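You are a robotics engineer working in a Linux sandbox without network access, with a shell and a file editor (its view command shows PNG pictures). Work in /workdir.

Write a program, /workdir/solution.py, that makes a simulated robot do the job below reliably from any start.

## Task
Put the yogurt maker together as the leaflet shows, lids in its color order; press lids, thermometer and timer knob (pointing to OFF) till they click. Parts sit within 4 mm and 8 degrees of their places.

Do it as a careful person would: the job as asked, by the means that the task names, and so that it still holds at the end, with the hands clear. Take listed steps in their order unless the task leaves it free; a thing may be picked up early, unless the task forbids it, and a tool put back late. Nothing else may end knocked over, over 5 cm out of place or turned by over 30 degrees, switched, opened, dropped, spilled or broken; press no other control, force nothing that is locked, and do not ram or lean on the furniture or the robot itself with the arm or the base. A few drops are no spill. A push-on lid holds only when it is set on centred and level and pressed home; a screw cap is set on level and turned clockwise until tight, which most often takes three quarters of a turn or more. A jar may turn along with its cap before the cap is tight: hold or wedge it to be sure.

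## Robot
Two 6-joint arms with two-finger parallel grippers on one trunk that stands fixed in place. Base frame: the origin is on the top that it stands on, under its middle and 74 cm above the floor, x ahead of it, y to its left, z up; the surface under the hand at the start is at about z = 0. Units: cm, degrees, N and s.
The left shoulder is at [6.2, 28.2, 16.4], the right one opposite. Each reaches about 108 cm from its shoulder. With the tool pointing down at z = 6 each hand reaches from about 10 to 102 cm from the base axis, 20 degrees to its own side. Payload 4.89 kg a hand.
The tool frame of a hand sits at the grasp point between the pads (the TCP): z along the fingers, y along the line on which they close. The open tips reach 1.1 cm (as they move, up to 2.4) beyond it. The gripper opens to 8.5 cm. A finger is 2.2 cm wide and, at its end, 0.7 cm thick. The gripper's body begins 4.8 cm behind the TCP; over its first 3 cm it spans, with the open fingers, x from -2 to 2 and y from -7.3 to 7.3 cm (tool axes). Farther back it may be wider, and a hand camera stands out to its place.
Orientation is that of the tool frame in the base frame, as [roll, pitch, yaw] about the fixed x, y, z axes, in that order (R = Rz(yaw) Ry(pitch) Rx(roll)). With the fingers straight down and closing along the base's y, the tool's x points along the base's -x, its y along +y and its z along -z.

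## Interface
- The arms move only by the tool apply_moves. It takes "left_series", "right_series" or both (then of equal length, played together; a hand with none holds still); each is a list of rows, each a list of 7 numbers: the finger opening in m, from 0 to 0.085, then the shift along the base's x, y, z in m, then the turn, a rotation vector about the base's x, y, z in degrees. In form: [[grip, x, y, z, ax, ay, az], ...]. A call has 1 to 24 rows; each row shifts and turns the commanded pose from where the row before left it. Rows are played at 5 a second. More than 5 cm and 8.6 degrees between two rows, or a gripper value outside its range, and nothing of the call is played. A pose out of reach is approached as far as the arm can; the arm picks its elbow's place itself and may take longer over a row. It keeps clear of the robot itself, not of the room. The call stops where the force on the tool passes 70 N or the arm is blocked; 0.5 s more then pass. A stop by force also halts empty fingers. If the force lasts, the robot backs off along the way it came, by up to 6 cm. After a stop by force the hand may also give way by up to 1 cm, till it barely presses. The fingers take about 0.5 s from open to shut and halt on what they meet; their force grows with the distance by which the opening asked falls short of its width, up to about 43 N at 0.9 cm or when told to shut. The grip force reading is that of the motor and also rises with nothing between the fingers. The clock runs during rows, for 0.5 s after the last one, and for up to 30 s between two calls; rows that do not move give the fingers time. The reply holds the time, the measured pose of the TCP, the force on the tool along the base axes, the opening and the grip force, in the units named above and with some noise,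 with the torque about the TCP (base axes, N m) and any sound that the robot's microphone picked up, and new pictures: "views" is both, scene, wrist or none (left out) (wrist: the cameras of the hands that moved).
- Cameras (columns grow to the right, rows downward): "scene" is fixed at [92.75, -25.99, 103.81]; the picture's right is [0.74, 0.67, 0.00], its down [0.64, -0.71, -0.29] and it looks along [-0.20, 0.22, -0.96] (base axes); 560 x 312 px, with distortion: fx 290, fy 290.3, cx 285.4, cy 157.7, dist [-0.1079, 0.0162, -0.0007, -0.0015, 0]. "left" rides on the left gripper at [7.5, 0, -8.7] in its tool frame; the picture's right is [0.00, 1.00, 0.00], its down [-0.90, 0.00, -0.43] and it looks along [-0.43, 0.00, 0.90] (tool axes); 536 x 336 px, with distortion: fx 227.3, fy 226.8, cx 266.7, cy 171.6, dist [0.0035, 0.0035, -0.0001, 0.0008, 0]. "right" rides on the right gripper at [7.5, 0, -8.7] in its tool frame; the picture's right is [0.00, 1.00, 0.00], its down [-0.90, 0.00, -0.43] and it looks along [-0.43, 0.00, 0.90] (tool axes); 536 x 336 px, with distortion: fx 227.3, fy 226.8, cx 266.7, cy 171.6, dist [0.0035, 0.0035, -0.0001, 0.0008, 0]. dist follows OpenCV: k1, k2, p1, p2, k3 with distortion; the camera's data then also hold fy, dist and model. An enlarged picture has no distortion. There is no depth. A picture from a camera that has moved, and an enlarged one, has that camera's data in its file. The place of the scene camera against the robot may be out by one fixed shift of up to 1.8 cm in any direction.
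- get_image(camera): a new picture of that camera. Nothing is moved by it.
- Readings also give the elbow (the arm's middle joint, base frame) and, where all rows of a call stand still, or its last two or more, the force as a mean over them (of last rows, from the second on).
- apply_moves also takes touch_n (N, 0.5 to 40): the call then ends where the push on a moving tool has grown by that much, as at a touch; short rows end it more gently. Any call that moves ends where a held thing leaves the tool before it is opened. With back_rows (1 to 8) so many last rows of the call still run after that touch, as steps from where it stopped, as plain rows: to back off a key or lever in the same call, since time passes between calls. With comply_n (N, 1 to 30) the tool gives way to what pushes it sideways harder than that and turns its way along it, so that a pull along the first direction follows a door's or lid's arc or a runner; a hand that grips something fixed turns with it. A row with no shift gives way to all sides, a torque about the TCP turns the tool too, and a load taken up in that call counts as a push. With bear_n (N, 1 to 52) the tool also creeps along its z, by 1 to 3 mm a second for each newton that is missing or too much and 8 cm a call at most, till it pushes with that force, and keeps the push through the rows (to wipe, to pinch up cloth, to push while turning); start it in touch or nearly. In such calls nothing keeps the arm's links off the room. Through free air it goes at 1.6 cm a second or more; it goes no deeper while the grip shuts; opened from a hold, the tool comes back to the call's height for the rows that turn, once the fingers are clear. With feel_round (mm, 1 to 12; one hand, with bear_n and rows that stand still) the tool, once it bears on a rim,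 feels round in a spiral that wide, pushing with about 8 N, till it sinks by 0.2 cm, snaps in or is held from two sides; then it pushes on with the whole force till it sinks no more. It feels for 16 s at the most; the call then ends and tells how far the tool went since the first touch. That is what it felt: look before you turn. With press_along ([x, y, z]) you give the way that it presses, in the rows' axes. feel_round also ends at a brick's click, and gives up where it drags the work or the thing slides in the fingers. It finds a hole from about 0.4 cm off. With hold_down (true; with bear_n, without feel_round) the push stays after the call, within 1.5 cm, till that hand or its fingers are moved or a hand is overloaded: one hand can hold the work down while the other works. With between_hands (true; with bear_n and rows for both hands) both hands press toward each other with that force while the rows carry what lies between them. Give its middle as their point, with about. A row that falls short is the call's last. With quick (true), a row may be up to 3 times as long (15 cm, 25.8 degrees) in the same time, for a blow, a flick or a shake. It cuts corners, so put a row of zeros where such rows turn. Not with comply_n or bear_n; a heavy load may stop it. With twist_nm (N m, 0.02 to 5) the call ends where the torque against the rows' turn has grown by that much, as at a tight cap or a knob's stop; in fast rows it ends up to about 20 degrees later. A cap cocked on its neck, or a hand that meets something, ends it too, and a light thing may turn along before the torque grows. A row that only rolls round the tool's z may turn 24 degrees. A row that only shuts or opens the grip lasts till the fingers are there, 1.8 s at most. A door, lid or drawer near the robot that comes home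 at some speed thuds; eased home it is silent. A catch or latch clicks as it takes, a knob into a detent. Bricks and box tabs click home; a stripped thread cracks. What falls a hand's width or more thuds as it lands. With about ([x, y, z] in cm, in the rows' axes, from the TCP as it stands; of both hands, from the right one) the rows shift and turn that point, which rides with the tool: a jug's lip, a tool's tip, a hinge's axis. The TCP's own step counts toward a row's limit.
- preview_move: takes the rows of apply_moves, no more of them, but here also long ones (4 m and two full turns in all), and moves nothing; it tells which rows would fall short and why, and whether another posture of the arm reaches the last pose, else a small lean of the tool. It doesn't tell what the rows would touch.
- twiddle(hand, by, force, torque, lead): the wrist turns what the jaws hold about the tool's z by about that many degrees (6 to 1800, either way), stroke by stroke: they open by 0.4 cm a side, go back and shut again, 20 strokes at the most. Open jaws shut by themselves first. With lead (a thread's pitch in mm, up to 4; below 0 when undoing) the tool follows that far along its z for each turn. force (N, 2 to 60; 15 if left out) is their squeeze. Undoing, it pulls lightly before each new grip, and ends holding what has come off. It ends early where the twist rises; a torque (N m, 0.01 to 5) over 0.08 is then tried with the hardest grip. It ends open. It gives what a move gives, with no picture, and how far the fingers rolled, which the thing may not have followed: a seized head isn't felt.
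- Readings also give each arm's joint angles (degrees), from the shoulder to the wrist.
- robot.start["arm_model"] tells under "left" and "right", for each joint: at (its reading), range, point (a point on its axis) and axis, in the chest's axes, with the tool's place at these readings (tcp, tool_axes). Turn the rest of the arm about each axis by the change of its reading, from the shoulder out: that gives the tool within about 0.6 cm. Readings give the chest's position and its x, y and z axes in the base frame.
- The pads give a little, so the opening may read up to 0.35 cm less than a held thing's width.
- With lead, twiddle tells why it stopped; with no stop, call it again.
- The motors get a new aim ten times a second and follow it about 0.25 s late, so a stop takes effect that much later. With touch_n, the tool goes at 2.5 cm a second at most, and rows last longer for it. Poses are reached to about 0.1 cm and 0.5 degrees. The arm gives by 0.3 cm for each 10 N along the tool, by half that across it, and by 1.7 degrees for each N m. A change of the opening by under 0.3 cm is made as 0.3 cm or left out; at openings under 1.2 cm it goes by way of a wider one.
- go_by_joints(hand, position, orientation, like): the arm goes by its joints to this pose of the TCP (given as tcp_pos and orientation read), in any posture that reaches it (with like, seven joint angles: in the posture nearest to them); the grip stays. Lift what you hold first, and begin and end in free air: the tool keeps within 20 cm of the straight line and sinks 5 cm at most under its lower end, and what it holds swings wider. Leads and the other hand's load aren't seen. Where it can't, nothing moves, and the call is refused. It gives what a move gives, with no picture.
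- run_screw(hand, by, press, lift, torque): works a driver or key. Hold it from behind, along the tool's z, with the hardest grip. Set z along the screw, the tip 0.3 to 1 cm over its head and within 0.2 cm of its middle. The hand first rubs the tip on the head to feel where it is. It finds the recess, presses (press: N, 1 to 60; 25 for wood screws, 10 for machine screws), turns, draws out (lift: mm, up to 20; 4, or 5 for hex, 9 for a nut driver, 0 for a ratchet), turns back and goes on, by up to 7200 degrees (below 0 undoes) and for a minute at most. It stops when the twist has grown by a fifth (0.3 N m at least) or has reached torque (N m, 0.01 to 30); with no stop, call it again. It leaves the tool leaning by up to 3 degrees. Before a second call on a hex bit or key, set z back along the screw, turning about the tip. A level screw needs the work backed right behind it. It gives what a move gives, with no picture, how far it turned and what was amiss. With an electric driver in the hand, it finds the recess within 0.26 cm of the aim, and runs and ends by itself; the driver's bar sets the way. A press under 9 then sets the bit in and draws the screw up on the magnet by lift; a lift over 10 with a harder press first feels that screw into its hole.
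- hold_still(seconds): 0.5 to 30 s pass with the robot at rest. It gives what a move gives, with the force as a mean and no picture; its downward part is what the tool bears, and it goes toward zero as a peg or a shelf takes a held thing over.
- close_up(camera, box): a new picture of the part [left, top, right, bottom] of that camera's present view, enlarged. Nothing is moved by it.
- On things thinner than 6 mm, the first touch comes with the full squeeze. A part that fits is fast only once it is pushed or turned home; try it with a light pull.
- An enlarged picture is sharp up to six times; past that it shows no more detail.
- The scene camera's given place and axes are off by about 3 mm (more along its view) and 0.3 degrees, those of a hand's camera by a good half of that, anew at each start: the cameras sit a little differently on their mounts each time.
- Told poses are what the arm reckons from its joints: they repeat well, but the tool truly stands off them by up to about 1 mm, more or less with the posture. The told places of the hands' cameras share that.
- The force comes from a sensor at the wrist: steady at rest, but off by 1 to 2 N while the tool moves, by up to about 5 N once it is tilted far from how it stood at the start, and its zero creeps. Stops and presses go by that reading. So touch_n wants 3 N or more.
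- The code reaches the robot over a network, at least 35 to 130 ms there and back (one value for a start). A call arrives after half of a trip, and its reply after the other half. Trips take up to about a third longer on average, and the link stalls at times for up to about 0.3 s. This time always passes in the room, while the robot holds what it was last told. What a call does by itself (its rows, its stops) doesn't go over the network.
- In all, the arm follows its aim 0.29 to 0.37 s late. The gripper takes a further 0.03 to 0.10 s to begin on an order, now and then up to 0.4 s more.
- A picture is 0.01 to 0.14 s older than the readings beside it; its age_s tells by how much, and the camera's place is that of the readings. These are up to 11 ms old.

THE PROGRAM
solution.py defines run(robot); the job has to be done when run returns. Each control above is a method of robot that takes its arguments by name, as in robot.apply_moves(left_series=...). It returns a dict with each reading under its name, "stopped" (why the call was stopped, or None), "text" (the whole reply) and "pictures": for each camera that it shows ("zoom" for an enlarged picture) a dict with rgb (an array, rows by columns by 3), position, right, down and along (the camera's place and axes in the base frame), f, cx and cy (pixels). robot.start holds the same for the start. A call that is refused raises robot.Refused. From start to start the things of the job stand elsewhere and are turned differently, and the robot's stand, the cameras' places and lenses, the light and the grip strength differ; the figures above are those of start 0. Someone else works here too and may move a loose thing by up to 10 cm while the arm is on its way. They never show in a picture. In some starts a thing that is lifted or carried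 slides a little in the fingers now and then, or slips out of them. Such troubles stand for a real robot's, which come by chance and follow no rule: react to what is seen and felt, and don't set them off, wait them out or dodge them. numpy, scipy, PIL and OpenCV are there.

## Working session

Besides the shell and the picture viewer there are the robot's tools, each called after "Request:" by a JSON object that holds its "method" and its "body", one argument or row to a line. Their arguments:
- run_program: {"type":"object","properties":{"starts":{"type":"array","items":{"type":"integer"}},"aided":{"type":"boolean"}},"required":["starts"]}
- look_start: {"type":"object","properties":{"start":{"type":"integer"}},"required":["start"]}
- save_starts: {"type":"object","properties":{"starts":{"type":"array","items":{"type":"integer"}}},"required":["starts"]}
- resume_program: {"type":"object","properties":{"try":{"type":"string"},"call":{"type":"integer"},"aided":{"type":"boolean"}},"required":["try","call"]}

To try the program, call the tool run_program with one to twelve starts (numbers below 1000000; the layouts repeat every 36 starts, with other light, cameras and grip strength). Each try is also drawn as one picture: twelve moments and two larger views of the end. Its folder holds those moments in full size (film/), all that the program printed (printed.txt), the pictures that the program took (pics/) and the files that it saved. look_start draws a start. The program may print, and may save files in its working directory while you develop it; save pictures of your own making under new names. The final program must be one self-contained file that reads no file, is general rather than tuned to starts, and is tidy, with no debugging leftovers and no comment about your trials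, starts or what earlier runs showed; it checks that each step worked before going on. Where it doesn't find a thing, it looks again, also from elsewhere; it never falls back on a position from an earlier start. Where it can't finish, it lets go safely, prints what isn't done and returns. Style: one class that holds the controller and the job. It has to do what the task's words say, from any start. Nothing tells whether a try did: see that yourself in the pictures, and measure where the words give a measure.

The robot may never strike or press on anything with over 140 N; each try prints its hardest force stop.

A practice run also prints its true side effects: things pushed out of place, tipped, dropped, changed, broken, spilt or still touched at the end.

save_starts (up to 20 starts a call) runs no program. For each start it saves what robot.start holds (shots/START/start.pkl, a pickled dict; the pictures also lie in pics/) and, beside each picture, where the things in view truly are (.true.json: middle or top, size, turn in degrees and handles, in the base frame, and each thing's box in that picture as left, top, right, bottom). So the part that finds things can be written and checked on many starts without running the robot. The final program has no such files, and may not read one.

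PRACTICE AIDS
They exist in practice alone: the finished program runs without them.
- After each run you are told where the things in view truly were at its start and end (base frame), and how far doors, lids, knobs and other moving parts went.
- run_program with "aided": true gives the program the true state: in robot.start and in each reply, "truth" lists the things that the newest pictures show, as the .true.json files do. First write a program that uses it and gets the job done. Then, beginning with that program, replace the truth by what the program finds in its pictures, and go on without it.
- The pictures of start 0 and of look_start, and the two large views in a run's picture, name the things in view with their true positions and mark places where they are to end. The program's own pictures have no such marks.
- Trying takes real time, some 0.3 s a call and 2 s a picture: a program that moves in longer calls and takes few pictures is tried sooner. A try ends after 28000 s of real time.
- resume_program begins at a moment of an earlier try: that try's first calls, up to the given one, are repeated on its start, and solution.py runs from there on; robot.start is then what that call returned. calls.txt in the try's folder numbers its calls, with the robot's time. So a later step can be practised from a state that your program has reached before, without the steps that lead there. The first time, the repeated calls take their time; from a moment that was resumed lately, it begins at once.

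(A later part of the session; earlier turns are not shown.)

```bash
cd /workdir && cat src/50_job.py
```

```text
    # ---------------------------------------------------------------- taking

    @staticmethod
    def grasp_pose(kind, pose, yaw):
        """The tool's pose on a part that stands upright or nearly so."""
        width, _, tips, _ = GRASP[kind]
        askew = Rotation.from_rotvec(np.cross(UP, pose[:3, 2])).as_matrix()
        return frame(carry(pose, (0, 0, tips + tip_reach(width))), askew @ downward(yaw))

    def plan(self, part, seat):
        """The hand's yaws for taking an upright part and for setting it on its seat."""
        kind, points = part.kind, self.obstacles(part)

        def taking(yaw):
            return self.merit(self.grasp_pose(kind, part.pose, yaw), GRASP[kind][1], points)

        def setting(yaw):
            tool = self.grasp_pose(kind, seat, yaw)
            stretch = apart(tool @ frame((-LOOKOUT, 0, 0)), frame((*ARM_AXIS * (1, SIDE[self.hand]), 0))) - 84
            return self.merit(tool, GRASP[kind][1] - 0.5, points) - 0.3 * max(0.0, stretch)

        if kind in ROUND:
            yaws = np.arange(-150.0, 151, 5)
            return max(yaws, key=taking), max(yaws, key=setting)
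        own, wanted = heading(part.pose[:3, 0]), heading(seat[:3, 0])
        across = {"rack": (0, 180), "knob": (75, 105, 255, 285), "cover": (180,)}.get(kind, np.arange(0, 360, 10))
        pairs = [(wrap(own + a), wrap(wanted + a + flip)) for a in across for flip in (0, 180 * (kind == "rack"))]
        return max(pairs, key=lambda pair: taking(pair[0]) + setting(pair[1]))

    def take(self, part, tool, width, opening, depth):
        """Closes in on a part along the tool's axis from a depth away and grips it."""
        kind, before = part.kind, part.pose
        self.grip[self.hand] = opening
        self.travel(backed(tool, depth))
        part.pose = self.measure(self.close_look(kind, before), kind, before)
        tool = frame(part.pose[:3, 3] - before[:3, 3]) @ tool
        self.settle(backed(tool, depth))
        self.close_in(tool)
        self.fingers(width - 1.0)
        self.need(abs(self.gap() - width) < min(0.4, 0.7 * width), f"the {kind} is not between the pads")
        fit = self.examine([self.close_look(kind, part.pose)], kind, part.pose)
        if fit.seen > (0.3 if tipped(part.pose) else 0.15):
            self.need(self.fits(kind, fit), f"the {kind} is held askew")
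            part.pose = fit.pose
        self.load = SimpleNamespace(
            part=part, origin=part.pose, held=inverse(self.tool()) @ part.pose, width=self.gap(), opening=opening,
            shape="dial" if kind == "thermometer" and not tipped(part.pose) else kind)

    def pick(self, part, yaw):
        """Takes an upright part from above; a large one is weighed, as the leaflet may rest on it."""
        kind, tare = part.kind, self.weigh()
        width, opening, tips, top = GRASP[kind]
        self.take(part, self.grasp_pose(kind, part.pose, yaw), width, opening, top - tips + 1.0)
        if kind in LARGE and not self.over_base(kind, part.pose):
            self.go(lifted(self.tool(), 1.2), pace=0.4)
            if self.weigh() - tare > UNLADEN[kind]:
                self.draw_out(part)

    def draw_out(self, part):
        """Draws the held part from under the leaflet as far as there is room, and lifts it ahead of that."""
        self.snags = []
        points, size = self.obstacles(part), self.hull(part.kind).max(0)[:2] + 0.5
        way = np.zeros(3)
        for further in np.linspace(way, WAY_OUT[part.kind], 20):
            if (np.abs(carry(inverse(part.pose), points - further)[:, :2]) < size).all(1).any():
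                break
            way = further
        start = self.tool()
        self.feel(frame(way) @ start, 8.0, 0.45)
        self.load.origin = frame(self.tool()[:3, 3] - start[:3, 3]) @ self.load.origin
        self.go(lifted(self.tool(), 2.5), pace=0.7)
        self.check_load()
        self.travel(self.above(frame((self.base.pose[0, 3] - self.tool()[0, 3], 0, 0)) @ self.tool()))

    def check_load(self):
        """Measures the held part in the fingers anew, as it may have slid."""
        load, tool = self.load, self.tool()
        kind, pose = load.part.kind, tool @ load.held
        view, spin = self.close_look(kind, pose), SPIN.get(kind, 0) * (load.shape != "thermometer")
        fit = self.refine([view], load.shape, pose, (0.3, 0.15, 0, 0, 0, spin), tool[:3, :3])
        if fit.match < 0.75 or apart(fit.pose, pose) > 0.1:
            for lean, margin in ((0, 0.05), (8, 0.12)):
                slid = self.refine([view], load.shape, pose, (0.6, 0.15, 1.0, 0, lean, spin), tool[:3, :3])
                fit = slid if slid.match > fit.match + margin else fit
        if fit.seen > 0.15:
            self.need(fit.match > MATCH, f"the {kind} has slid in the fingers")
            load.held = inverse(tool) @ fit.pose

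    # ---------------------------------------------------------------- setting down

    def aim(self, seat, rotation, any_turn=False):
        """The tool's pose, near a rotation, that puts the held part on a seat."""
        kind, held = self.load.part.kind, self.load.held
        wanted = seat[:3, :3].T @ rotation @ held[:3, :3]
        spin = heading((wanted[0, 0] + wanted[1, 1], wanted[1, 0] - wanted[0, 1]))
        if not any_turn and kind not in ROUND:
            spin = 180 * round(spin / 180) * (kind == "rack")
        return seat @ frame(yaw=spin) @ inverse(held)

    def let_go(self):
        load, self.load = self.load, None
        load.part.pose = self.tool() @ load.held
        self.fingers(load.opening - 0.5)

    def leave_on(self, seat):
        """Lets the held part go on a seat and draws the hand back."""
        part = self.load.part
        self.let_go()
        part.pose = frame((*seat[:2, 3], part.pose[2, 3]), seat[:3, :3])
        self.go(backed(self.tool(), 6))

    def put_back(self):
        """Lowers the held part where it was taken till it bears, and lets it go."""
        part, origin = self.load.part, self.load.origin
        taken = origin @ inverse(self.load.held)
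        if apart(self.tool(), taken) > 0.5:
            self.go(self.above(self.tool()), self.above(taken))
        self.sink(taken[2, 3])
        self.let_go()
        part.pose = origin

    def press(self, part):
        """Presses on a part's top with the shut finger tips, ever harder, till it clicks."""
        pad = frame(carry(part.pose, (0, 0, GRASP[part.kind][3])) + tip_reach(0) * UP, downward(self.yaw(self.tool())))
        self.fingers(0)
        self.go(lifted(pad, 1.2))
        self.settle(lifted(pad, 1.2))
        rest = self.force()
        short = self.feel(lifted(pad, -0.8), pace=0.2)
        self.need(short > 0.1 or self.force() - rest > 2, f"the {part.kind} is not under the finger tips")
        for _ in range(22):
            if self.snapped or self.force() - rest > 50 or self.play([[0, 0, -0.1, 0, 0, 0]] * 2):
                break
        part.pose = lifted(part.pose, self.tool()[2, 3] - pad[2, 3])
        self.play([[0, 0, 0.4, 0, 0, 0]] * 8)
        self.need(self.snapped, f"the {part.kind} did not click")

    def find_seat(self, host, place):
        """Measures the part that the held one goes onto, past the held one; gives the seat."""
        kind = self.load.part.kind
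        view = self.close_look("jar", host.pose) if host.kind == "jar" else self.look()
        self.hide(view, carry(view.tool @ self.load.held, self.hull(kind)))
        host.pose = self.measure(view, host.kind, host.pose)
        if kind not in SOCKET:
            return host.pose @ place
        socket, depth = SOCKET[kind]
        mouth = lifted(host.pose @ place, -depth)
        return lifted(self.measure(self.look(mouth[:3, 3], 7), socket, mouth, 0.3), depth)

    def sink(self, level, floor=TRAY_Z):
        """Lowers the tool till it bears, hardly past a level and clear of a floor; gives its height over the level."""
        tool = self.tool()
        tips = carry(tool, [(x, 0, tip_reach(self.gap())) for x in (-1.1, 1.1)])[:, 2].min()
        self.feel(lifted(tool, max(level - 0.6 - tool[2, 3], floor + 0.12 - tips)))
        return self.tool()[2, 3] - level

    def enter(self, host, place, rotation):
        """Carries the held part to its seat and lowers it till it bears; gives the seat."""
        kind, leant = self.load.part.kind, rotation[2, 2] > -0.9
        entry, slack, floor = ENTRY[kind], SLACK.get(kind, 0.5), PANEL_Z if kind == "knob" else WELL_Z
        self.go(lifted(self.tool(), 2.5), pace=0.7)
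        for _ in range(3):
            seat = host.pose @ place
            lookout = lifted(self.aim(seat, rotation, leant), entry + 4)
            if kind not in LARGE and not leant:
                lookout[:2, 3] -= LOOKOUT * downward(self.yaw(lookout))[:2, 0]
            self.travel(self.above(lookout))
            self.check_load()
            if kind not in LARGE:
                seat = self.find_seat(host, place)
            brink = lifted(self.aim(seat, rotation, leant), entry + 0.7)
            self.go(self.above(brink))
            self.load.part.pose = seat
            if self.feel(brink, 5.0, 0.45) > 0.3:
                continue
            self.check_load()
            goal = self.aim(seat, rotation, leant)
            self.settle(lifted(goal, entry + 0.7))
            left = self.sink(goal[2, 3], floor)
            if slack < left < entry + 0.4:
                self.play([STILL] * 3, bear_n=8, feel_round=3, press_along=[0, 0, -1])
                left = self.sink(goal[2, 3], floor)
            if left < slack:
                return seat
        raise RuntimeError(f"the {kind} does not go onto its seat")

    def set_down(self, spot, goal):
        """Sets the held part on a free spot, which a tool pose puts it on."""
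        part = self.load.part
        self.go(lifted(self.tool(), 2.5), pace=0.7)
        self.travel(lifted(goal, 1.5))
        self.sink(goal[2, 3])
        self.let_go()
        part.pose = spot
        self.go(backed(self.tool(), 5))
        self.need(self.sight(part), f"the {part.kind} is not where it was set down")

    def free_knob(self, knob, yaw):
        """Where the fingers have no room at a yaw, takes the knob by other lobes and sets it in the empty well."""
        points = self.obstacles(knob)

        def room(angle):
            return self.merit(self.grasp_pose("knob", knob.pose, angle), GRASP["knob"][1], points)

        best = max(yaw + np.arange(0, 360, 30), key=room)
        if room(yaw) < -0.5 and room(best) > room(yaw) + 1:
            self.pick(knob, best)
            spot = frame(carry(self.base.pose, WELL_Z * UP), yaw=heading(knob.pose[:3, 0]))
            self.set_down(spot, spot @ inverse(self.load.held))

    def lay_out(self, part, spot):
        """Takes a tipped part from above and lays it on a spot."""
        part.pose = unrolled(part.pose)
        points, move = self.obstacles(part), spot @ inverse(part.pose)
        along, lean = heading(part.pose[:3, 2]), (tilt(part.pose) - 90) / 2
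        ways = [(frame(carry(part.pose, (0, 0, z)) - (tip_reach(width) - 0.6) * turned[:, 2], turned), width)
                for z, width in TIPPED[part.kind][1] if lean < 10 or not -HEAD_H < z < 0
                for turned in (leaning(along, lean), leaning(along + 180, -lean))]
        tool, width = max(ways, key=lambda way: way[1] / 10 + sum(
            self.merit(pose, way[1] + 1.2, points) for pose in (way[0], move @ way[0])))
        self.take(part, tool, width, width + 1.2, 4.5)
        self.set_down(spot, spot @ inverse(self.load.held))

    def stand_up(self, part, host, place):
        """Takes a tipped part with a leaning hand; stands a jar on its tray, the thermometer in the grommet."""
        kind, points, emptied = part.kind, self.obstacles(part), self.emptied[self.hand]
        radius, ((z, width), *_) = TIPPED[kind]
        yaws = (105, 120, 135) if kind == "jar" else np.arange(-150, 151, 30)

        def room(xy):
            taking = self.clearance(frame((*xy, 3.0), leaning(LAID[kind], 45)), 6.5, points)
            setting = max(self.clearance(frame((*xy, 5.0), leaning(yaw, -45)), 6.5, points) for yaw in yaws)
            return min(7.0, np.linalg.norm(points[:, :2] - xy, axis=1).min()) + 3 * min(1.0, taking, setting)

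        free = max([np.mean(emptied, 0), *emptied], key=room)
        spot = frame((*free, TRAY_Z + radius), turn("z", LAID[kind]) @ turn("y", 90)) @ frame(-z * UP)
        if apart(part.pose, spot) > 3 or part.pose[:3, 2] @ spot[:3, 2] < 0.9 or abs(tilt(part.pose) - 90) > 10:
            self.lay_out(part, spot)
        turned = leaning(heading(part.pose[:3, 2]), 45)
        middle = carry(part.pose, z * UP) + 0.15 * UP
        tool = frame(middle - (tip_reach(width) - 1.1) * turned[:, 2], turned)
        self.take(part, tool, width, width + 1.6, radius + 2.3)
        seat = frame((*free, TRAY_Z)) if kind == "jar" else lifted(host.pose @ place, 1.5)
        rotation = max((leaning(yaw, -45) for yaw in yaws),
                       key=lambda r: self.merit(self.aim(seat, r, True), width + 1.6, points) + r[1, 0])
        if kind == "jar":
            self.set_down(seat, self.aim(seat, rotation))
        else:
            self.leave_on(self.enter(host, place, rotation))
            self.need(self.sight(part), "the thermometer is not in the grommet")
        self.need(not tipped(part.pose), f"the {kind} does not stand")

    # ---------------------------------------------------------------- the job

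    @staticmethod
    def sits(part, seat):
        """Whether a part is on a seat, or as near to it as it gets unpressed."""
        spin = abs(wrap(heading(part.pose[:3, 0]) - heading(seat[:3, 0])))
        spin = 0 if part.kind in ROUND else min(spin, 180 - spin) if part.kind == "rack" else spin
        play = 0.6 if part.kind in ("thermometer", *LIDS) else 0.35
        return (apart(part.pose, seat) < play and tilt(part.pose) < 5 and spin < 4
                and abs(part.pose[2, 3] - seat[2, 3]) < max(0.5, SLACK.get(part.kind, 0)))

    def put(self, part, host, place):
        """Sets a loose part on its seat. The grommet holds a stem fast, so the thermometer is only turned in it."""
        kind, seat = part.kind, host.pose @ place
        if kind in ROUND + LARGE and abs(part.pose[2, 3] - TRAY_Z) < 0.25:
            self.emptied[self.hand].append(part.pose[:2, 3])
        if tipped(part.pose):
            self.stand_up(part, host, place)
        if kind == "knob":
            self.free_knob(part, self.plan(part, seat)[0])
        taking, setting = self.plan(part, seat)
        self.pick(part, taking)
        self.snapped = False
        if kind == "thermometer" and apart(part.pose, seat) < 1.0:
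            seat = frame(part.pose[:3, 3], seat[:3, :3])
            goal = self.aim(seat, downward(setting))
            self.go(goal)
            self.settle(goal)
        else:
            seat = self.enter(host, place, downward(setting))
        self.leave_on(seat)
        part.pose = self.measure(self.close_look(kind, part.pose), kind, part.pose)
        self.need(self.sits(part, host.pose @ place), f"the {kind} is not on its seat")

    def choose(self, kind):
        """The next loose part of a kind: the topmost on the base, else upright before tipped, free before barred."""
        def rank(part):
            middle = self.middle(kind, part.pose)
            barred = sum(np.linalg.norm(tips.mean(0)[:2] - middle[:2]) < 3 for tips in self.snags)
            return (-middle[2] * self.over_base(kind, part.pose), tipped(part.pose), barred,
                    apart(part.pose, self.base.pose))

        parts = [part for part in self.loose if part.kind == kind]
        self.need(parts, f"no {kind} is in sight")
        return min(parts, key=rank)

    def fit(self, kind, host, *places):
        """Fits a part to the first vacant one of some places on its host, and presses it home if it clicks."""
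        self.use("right" if kind in STOCK["right"] else "left")
        self.snapped, self.snags = False, []
        for attempt in range(7):
            try:
                if attempt or not any(part.kind == kind for part in self.loose):
                    self.survey()
                part = self.choose(kind)
                place = max(places, key=lambda place: self.vacant(part, host.pose @ place))
                self.grip[self.hand] = GRASP[kind][1]
                yaws = (0, 0) if tipped(part.pose) else self.plan(part, host.pose @ place)
                if kind in LARGE or attempt > 1:
                    self.check_base(yaws[1])
                self.need(self.sight(part, yaws[0]), f"the {kind} is not where it was")
                if not any(self.sits(part, host.pose @ seat) for seat in places):
                    self.put(part, host, place)
                if kind in SNAPS and not self.snapped:
                    self.press(part)
                self.loose = [other for other in self.loose if other is not part]
                self.fitted.append(part)
                return part
            except (RuntimeError, self.robot.Refused) as trouble:
                print("Trying again:", trouble)
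                self.withdraw()
        raise RuntimeError("gave up on the " + kind)

    def fill(self, rack):
        """Fills the rack from its far side, so that no jar is carried over another; gives the jars."""
        holes = sorted((frame((*hole, 0)) for hole in HOLES), key=lambda hole: (rack.pose @ hole)[:2, 3] @ (0.15, -1))
        self.bare = self.look_at_base()
        return [self.fit("jar", rack, *holes) for _ in holes]

    def withdraw(self):
        """Sets down what is held, opens the fingers and rises."""
        try:
            if self.load:
                self.put_back()
        except RuntimeError:
            if self.load:
                self.sink(tip_reach(0) + TRAY_Z + 1.0)
                self.let_go()
        self.fingers(max(self.grip[self.hand], self.gap() + 1.0))
        self.play(self.steps(self.tool(), backed(self.tool(), 4), 1.5))

    def assemble(self):
        self.find_base()
        base = self.base
        self.fit("knob", base, frame((*SHAFT, PANEL_Z), yaw=180))
        rack = self.fit("rack", base, frame((0, 0, WELL_Z)))
        jars = sorted(self.fill(rack), key=lambda jar: jar.pose[:3, 3] @ base.pose[:3, 0])
        for jar, lid in zip(jars, [lid for lid in LIDS for _ in range(2)]):
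            self.fit(lid, jar, frame((0, 0, JAR_H - LID_SINK)))
        cover = self.fit("cover", base, frame((0, 0, LEDGE_Z)))
        self.fit("thermometer", cover, frame((GROMMET_X, 0, GROMMET_H + HEAD_H)))

    def run(self):
        try:
            self.assemble()
        except (RuntimeError, self.robot.Refused) as trouble:
            wanted = [kind for stock in STOCK.values() for kind, count in stock.items() for _ in range(count)]
            for kind in ["holder"] + [part.kind for part in self.fitted]:
                wanted.remove(kind)
            print(f"Not finished: {trouble}. Not fitted: {', '.join(wanted)}.")
        for self.hand in (self.hand, OTHER[self.hand]):
            try:
                self.travel(frame((55, 28 * SIDE[self.hand], 36), downward(0)))
            except (RuntimeError, self.robot.Refused) as trouble:
                print(f"The {self.hand} hand stays where it is: {trouble}.")


def run(robot):
    YogurtMakerJob(robot).run()
```

```bash
cd /workdir && cat src/45_find.py
```

```text
    def look(self, at=None, span=0.0):
        """A picture of the working hand's camera, if wanted enlarged to a span (cm) about a point."""
        hand, lens, zoom = self.hand, self.lens[self.hand], 1.0
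        if at is not None:
            camera = self.tool() @ inverse(lens.tool) @ lens.told
            size = np.array(lens.free.shape[::-1], float)
            zoom = min(size[1] * np.linalg.norm(at - camera[:3, 3]) / (span * lens.focal[1]), 4.0)
        if zoom > 1.15:
            half = size / (2 * zoom)
            middle = np.clip(self.project(lens, np.asarray(at), camera), half, size - half)
            box = np.round([*(middle - half), *(middle + half)]).astype(int).tolist()
            picture = self.robot.close_up(camera=hand, box=box)["pictures"]["zoom"]
        else:
            picture = self.robot.get_image(camera=hand)["pictures"][hand]
        return self.make_view(hand, picture, self.tool(), self.gap())

    def close_look(self, kind, pose):
        down, span = {"thermometer": (1.5, 9), "jar": (2, 10), "knob": (0, 5)}.get(kind, (0, 7.5))
        return self.look(carry(pose, (0, 0, GRASP[kind][3] - down)), 30 if kind in LARGE else span)

    def look_round(self, point, span):
        """Pictures of a point from three sides, with the hand above it."""
        views = []
        for yaw in (-110, 0, 110):
            self.travel(self.above(frame(point + 14 * UP, downward(yaw))))
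            views.append(self.look(point, span))
        return views

    # ---------------------------------------------------------------- finding

    @staticmethod
    def stances(kind, z=TRAY_Z):
        """The ways in which a part may stand on a surface; the thermometer stands in its holder."""
        span, step = {"base": (360, 3), "rack": (180, 3), "cover": (360, 2.5), "knob": (360, 12)}.get(kind, (1, 1))
        z += (HOLDER_H + HEAD_H - 0.1) * (kind == "thermometer")
        return [frame((0, 0, z), yaw=yaw) for yaw in np.arange(0, span, step)]

    def tumbles(self, kind):
        """The ways in which a part may stand or lie on its tray."""
        return self.stances(kind) + [
            frame((0, 0, TRAY_Z + height), turn("z", yaw) @ turn("y", lean))
            for lean, height in RESTS.get(kind, ())
            for yaw in np.arange(0, 360, {27: 15, 145: 15, 180: 360}.get(lean, 7.5))]

    def by_needle(self, view, pose):
        """A thermometer's pose, turned about its stem as the red needle in a picture tells."""
        rings = np.stack([self.ring(radius, 0.05, count=120)[0] for radius in (0.45, 0.6, 0.75)])
        rgb = self.sample(view.rgb, self.project(view, carry(pose, rings))) + 8
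        redness = gaussian_filter1d(np.log(rgb[..., 0] / rgb[..., 1]).mean(0), 1.5, mode="wrap")
        return pose @ frame(yaw=3 * (np.argmax(redness) + 0.5) - NEEDLE_AT)

    def examine(self, views, kind, guess, reach=0.5, rise=0.0):
        """Fits a resting part near a guess, up to a reach (cm) off it and a rise above or below it."""
        if tipped(guess):
            axes = turn("z", heading(guess[:3, 2]))
            return self.refine(views, kind, guess, (reach, reach, rise, 0, 12 * rise, 8), axes)
        if kind == "thermometer":
            fit = self.refine(views, kind, guess, (reach, reach, rise, 0, 0, 0))
            for spin in (13, 8):
                fit = self.refine(views, "dial", self.by_needle(views[0], fit.pose), (reach, reach, rise, 0, 0, spin))
            return fit
        lean = 25 * rise * (kind not in LARGE)
        return self.refine(views, kind, guess, (reach, reach, rise, lean, lean, SPIN.get(kind, 0)))

    def explain(self, views, kind, guess):
        """Fits a part near a guess; as one that rests on something else only where that fits clearly better."""
        level = self.examine(views, kind, guess)
        raised = self.examine(views, kind, level.pose, 1.2, 0.8)
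        return raised if raised.match > level.match + 0.1 else level

    @staticmethod
    def fits(kind, fit):
        return fit.match > (FAINT if kind == "jar" and tipped(fit.pose) else MATCH)

    def measure(self, view, kind, guess, reach=0.5):
        """The pose of a part that rests near a guess."""
        fit = self.examine([view], kind, guess, reach)
        self.need(self.fits(kind, fit) and fit.seen > 0.1, f"the {kind} is not where it was")
        return fit.pose

    def find_base(self):
        """Finds the base, and on its known shape how each hand's camera sits on its mount."""
        for shift in (0, 8, -8):
            views = []
            for self.hand in ("left", "right"):
                self.travel(frame((52 + shift, (30 - abs(shift)) * SIDE[self.hand], 36), downward(0)))
                views.append(self.look())
            score, self.base.pose = self.search(views, "base", self.stances("base", 0.0), (57, 0), 24)[0]
            if score > 0.3 and all(self.calibrate(far) for far in views):
                return
        raise RuntimeError("the base is not in sight")

    def calibrate(self, far):
        self.use(far.hand)
        near = []
        for yaw in (0, 110, -110):
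            self.travel(frame((*self.base.pose[:2, 3], 21), downward(yaw)))
            near.append(self.look())
        start = self.search(near, "base", self.stances("base", 0.0), self.base.pose[:2, 3], 11)[0][1]
        fit = self.refine(near + [far], "base", start, (1, 1, 0, 0, 0, 3), mount=True)
        self.base.pose, self.mount[far.hand] = fit.pose, fit.mount
        return fit.match > 0.7

    def check_base(self, yaw=0.0):
        """Measures the base anew from above, by its cover once that is on; what is fitted has moved along."""
        mark = next((part for part in self.fitted if part.kind == "cover"), self.base)
        self.travel(self.above(frame(mark.pose[:3, 3] + 18 * UP, downward(yaw))))
        view, kind, place = self.look(), mark.kind, mark.pose[:3, 3]
        guesses = mark.pose, self.search([view], kind, self.stances(kind, place[2]), place, 12)[0][1]
        best = max((self.examine([view], kind, guess) for guess in guesses), key=lambda fit: fit.match)
        self.need(best.match > MATCH, f"the {kind} is not where it was")
        change = best.pose @ inverse(mark.pose)
        for thing in (self.base, *self.fitted):
            thing.pose = change @ thing.pose

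    def survey(self):
        """Lists the parts that lie loose on the working hand's side of the base, each time from other places."""
        hand = self.hand
        centre = self.base.pose[:2, 3] + (4, 30 * SIDE[hand])
        views, (ahead, aside, swing, reach) = [], next(self.vantages[hand])
        for way in (-1, 1):
            self.travel(frame((centre[0] + ahead, centre[1] - aside * way, 32), downward(90 * way + swing)))
            self.fingers(8.5)
            views.append(self.look())
            for thing in (self.base, *self.fitted):
                self.hide(views[-1], carry(thing.pose, self.hull(thing.kind)))
        placed = [part for part in self.loose if part.hand == hand and apart(part.pose, self.base.pose) < 14]
        self.loose = [part for part in self.loose if part.hand != hand]

        def missing(kind):
            return STOCK[hand][kind] - sum(part.kind == kind for part in self.loose + self.fitted)

        def note(part):
            self.loose.append(part)
            for view in views:
                self.hide(view, carry(part.pose, self.hull(part.kind)))

        for kind in STOCK[hand]:
            if kind != "thermometer":
                for score, pose in self.search(views, kind, self.stances(kind), centre, 22, missing(kind)):
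                    if score > (0.35 if kind == "holder" else 0.6):
                        note(SimpleNamespace(kind=kind, pose=pose, hand=hand))
        for part in placed:
            if missing(part.kind) and self.sight(part):
                note(part)
        for kind in STOCK[hand]:
            if missing(kind) and kind != "holder":
                poses = [pose for _, pose in self.search(views, kind, self.tumbles(kind), centre, reach, 8, 5.0)]
                if kind != "thermometer":
                    fits = sorted((self.explain(views, kind, pose) for pose in poses), key=lambda fit: -fit.match)
                    poses = [fit.pose for fit in fits if fit.match > FAINT]
                for part in (SimpleNamespace(kind=kind, pose=pose, hand=hand) for pose in poses[:4]):
                    if missing(kind) and self.sight(part):
                        note(part)
        if hand == "right" and self.bare and missing("jar"):
            self.search_base(missing("jar"))

    def look_at_base(self):
        self.fingers(8.5)
        return self.look_round(self.base.pose[:3, 3] + RIM_Z * UP, 30)

    def search_base(self, count):
        """Lists jars that have fallen on the base: it has paled there since it was seen without jars."""
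        views, place, steps = self.look_at_base(), lifted(frame(self.base.pose[:3, 3]), RIM_Z), np.arange(-24, 24, 0.15)
        for view in views:
            for jar in (part for part in self.loose + self.fitted if part.kind == "jar"):
                self.hide(view, carry(jar.pose, self.hull("jar")))
        marks = [self.paled(view, before, place, steps) for view, before in zip(views, self.bare)]
        heat = cv2.GaussianBlur(np.mean(marks, 0), (0, 0), 12)
        for _ in range(count + 2):
            _, peak, _, cell = cv2.minMaxLoc(heat)
            cv2.circle(heat, cell, 33, 0, -1)
            middle = carry(place, (*steps[list(cell)], 0.7))
            part = SimpleNamespace(kind="jar", pose=self.jar_about(middle, 0, 90), hand=self.hand)
            if count and peak > 0.1 and self.sight(part):
                self.loose.append(part)
                count -= 1

    @staticmethod
    def jar_about(middle, yaw, lean):
        return frame(middle, turn("z", yaw) @ turn("y", lean)) @ frame(-JAR_H / 2 * UP)

    def puzzle_out(self, part, guess):
        """The best fit of a part near a guess, however it rests, to pictures from three sides; None if none fits."""
        kind, middle = part.kind, self.middle(part.kind, guess)
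        views = self.look_round(middle - UP, 30 if kind in LARGE else 18)
        fallen = kind == "jar" and self.over_base(kind, guess)
        stances = self.tumbles(kind) + [frame(guess[2, 3] * UP, guess[:3, :3])]
        stances += [frame(z * UP) for z in (WELL_Z, WELL_Z + PLATE_H, RIM_Z) if fallen]
        found = self.search(views, kind, stances, middle, 10 if kind in LARGE else 6, 6, 1.0)
        guesses = [pose for score, pose in found if score > 0.33 and self.vacant(part, pose)][:4]
        fits = [self.explain(views, kind, pose) for pose in guesses + [guess] * (kind == "jar")]
        if fallen:
            for z, lean in product((6.3, 7.5), (56, 90, 41, 73, 107, 124, 26, 141)):
                if not any(fit.match > DISTINCT + 0.08 and self.vacant(part, fit.pose) for fit in fits):
                    poses = [self.jar_about((*middle[:2], z), yaw, lean) for yaw in range(0, 360, 15)]
                    fits += [self.examine(views, kind, pose, 1.2, 0.8) for pose in poses]
        fits = [fit for fit in fits if fit.match > DISTINCT or not fallen]
        return max((fit for fit in fits if self.vacant(part, fit.pose)), key=lambda fit: fit.match, default=None)

    def sight(self, part, yaw=0.0):
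        """Measures a loose part from above, in doubt from three sides; tells whether it is there."""
        kind, guess, fit = part.kind, part.pose, None
        if kind != "thermometer" and tilt(guess) < 3:
            top = carry(guess, GRASP[kind][3] * UP)
            height, span, reach = (14, 30, 10) if kind in LARGE else (9, 14, 3.5)
            self.travel(self.above(frame(top + height * UP, downward(yaw))))
            views = [self.look(top, span)]
            fit = self.examine(views, kind, self.search(views, kind, self.stances(kind, guess[2, 3]), top, reach)[0][1])
            guess = fit.pose if fit.match > MATCH else guess
        if fit is None or fit.match < SURE:
            fit = self.puzzle_out(part, guess)
        if fit is None or not self.fits(kind, fit) or not self.vacant(part, fit.pose):
            return False
        part.pose = fit.pose
        return True

    # ---------------------------------------------------------------- room

    def bulk(self, kind):
        """Points on the upper edges of a part."""
        if kind == "base":
            curves = [self.oblong(-12, 12, -8.5, 8.5, RIM_Z, 0.5), self.oblong(-11.6, 11.6, -8.1, 8.1, RIM_Z, 0.5),
                      self.oblong(-11.5, 11.5, -12.7, -10.5, PANEL_Z, 0.5)]
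        elif kind == "rack":
            curves = [self.oblong(-10.6, 10.6, -7.1, 7.1, PLATE_H, 0.5)]
            curves += [self.ring(0.7, POST_H, (x, 0), 8) for x in (-3.6, 3.6)]
        elif kind == "cover":
            curves = [self.oblong(-11.4, 11.4, -7.9, 7.9, COVER_H, 0.5), self.ring(HANDLE_R, HANDLE_H)]
        elif kind == "thermometer":
            curves = [self.ring(HEAD_R, 0), self.ring(HEAD_R, -HEAD_H), self.line(-UP, -5.2 * UP, UP, 0.4)]
        elif kind == "jar":
            curves = [self.ring(JAR_R, z) for z in np.linspace(0, JAR_H, 6)]
        else:
            curves = [self.ring(*{"knob": (KNOB_R, KNOB_H), "holder": (HOLDER_R, HOLDER_H)}.get(kind, (LID_R, LID_H)))]
        return np.concatenate([curve[0] for curve in curves])

    def hull(self, kind):
        """Points that enclose a part."""
        top = self.bulk(kind)
        return top if kind in TIPPED else np.concatenate([top, top * (1.03, 1.03, 0)])

    def middle(self, kind, pose):
        return carry(pose, self.hull(kind).mean(0))

    def over_base(self, kind, pose):
        x, y, _ = self.middle(kind, inverse(self.base.pose) @ pose)
        return abs(x) < 13 and -13.5 < y < 9.5

    def vacant(self, part, pose):
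        """Whether a part can have a pose: not where another of its kind is, nor lying within the base."""
        kind, middle = part.kind, self.middle(part.kind, pose)
        twins = (other.pose for other in self.loose + self.fitted if other.kind == kind and other is not part)
        return (all(np.linalg.norm(self.middle(kind, twin) - middle) > 3 for twin in twins)
                and not (tipped(pose) and self.over_base(kind, pose) and middle[2] < LEDGE_Z))

    def obstacles(self, but=None):
        things = [thing for thing in [self.base] + self.loose + self.fitted if thing is not but]
        return np.concatenate([carry(thing.pose, self.bulk(thing.kind)) for thing in things] + self.snags)

    @staticmethod
    def clearance(tool, opening, points):
        """The least distance of the gripper from some points, on its way to a pose along its own axis."""
        x, y, z = carry(inverse(tool), points).T
        half, tip = opening / 2, tip_reach(opening - 1.3)
        boxes = ((-1.1, 1.1, half + 0.8, tip), (-1.1, 1.1, half + 1.3, tip - 1), (-2, 2, half + 3.2, tip - 4),
                 (-2, 2, 7.3, -4.8), (-4.2, 4.2, 4.2, -7.8), (3, 10.5, 3, -6.5))
        least = 9.0
        for x0, x1, side, front in boxes:
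            outside = np.stack([np.maximum(x0 - x, x - x1), np.abs(y) - side, z - front])
            least = min(least, np.min(np.linalg.norm(np.maximum(outside, 0), axis=0) + np.minimum(outside.max(0), 0)))
        return float(least)

    def merit(self, tool, opening, points):
        """How good a tool pose is: room counts most, then an easy wrist."""
        room = min(self.clearance(tool, opening, points), carry(tool, (10.5, 0, -6.5))[2] - 1.5)
        return min(room, 0.3) * 4 + min(room, 1.2) - abs(self.yaw(tool)) / 400 - self.strain(tool)
```

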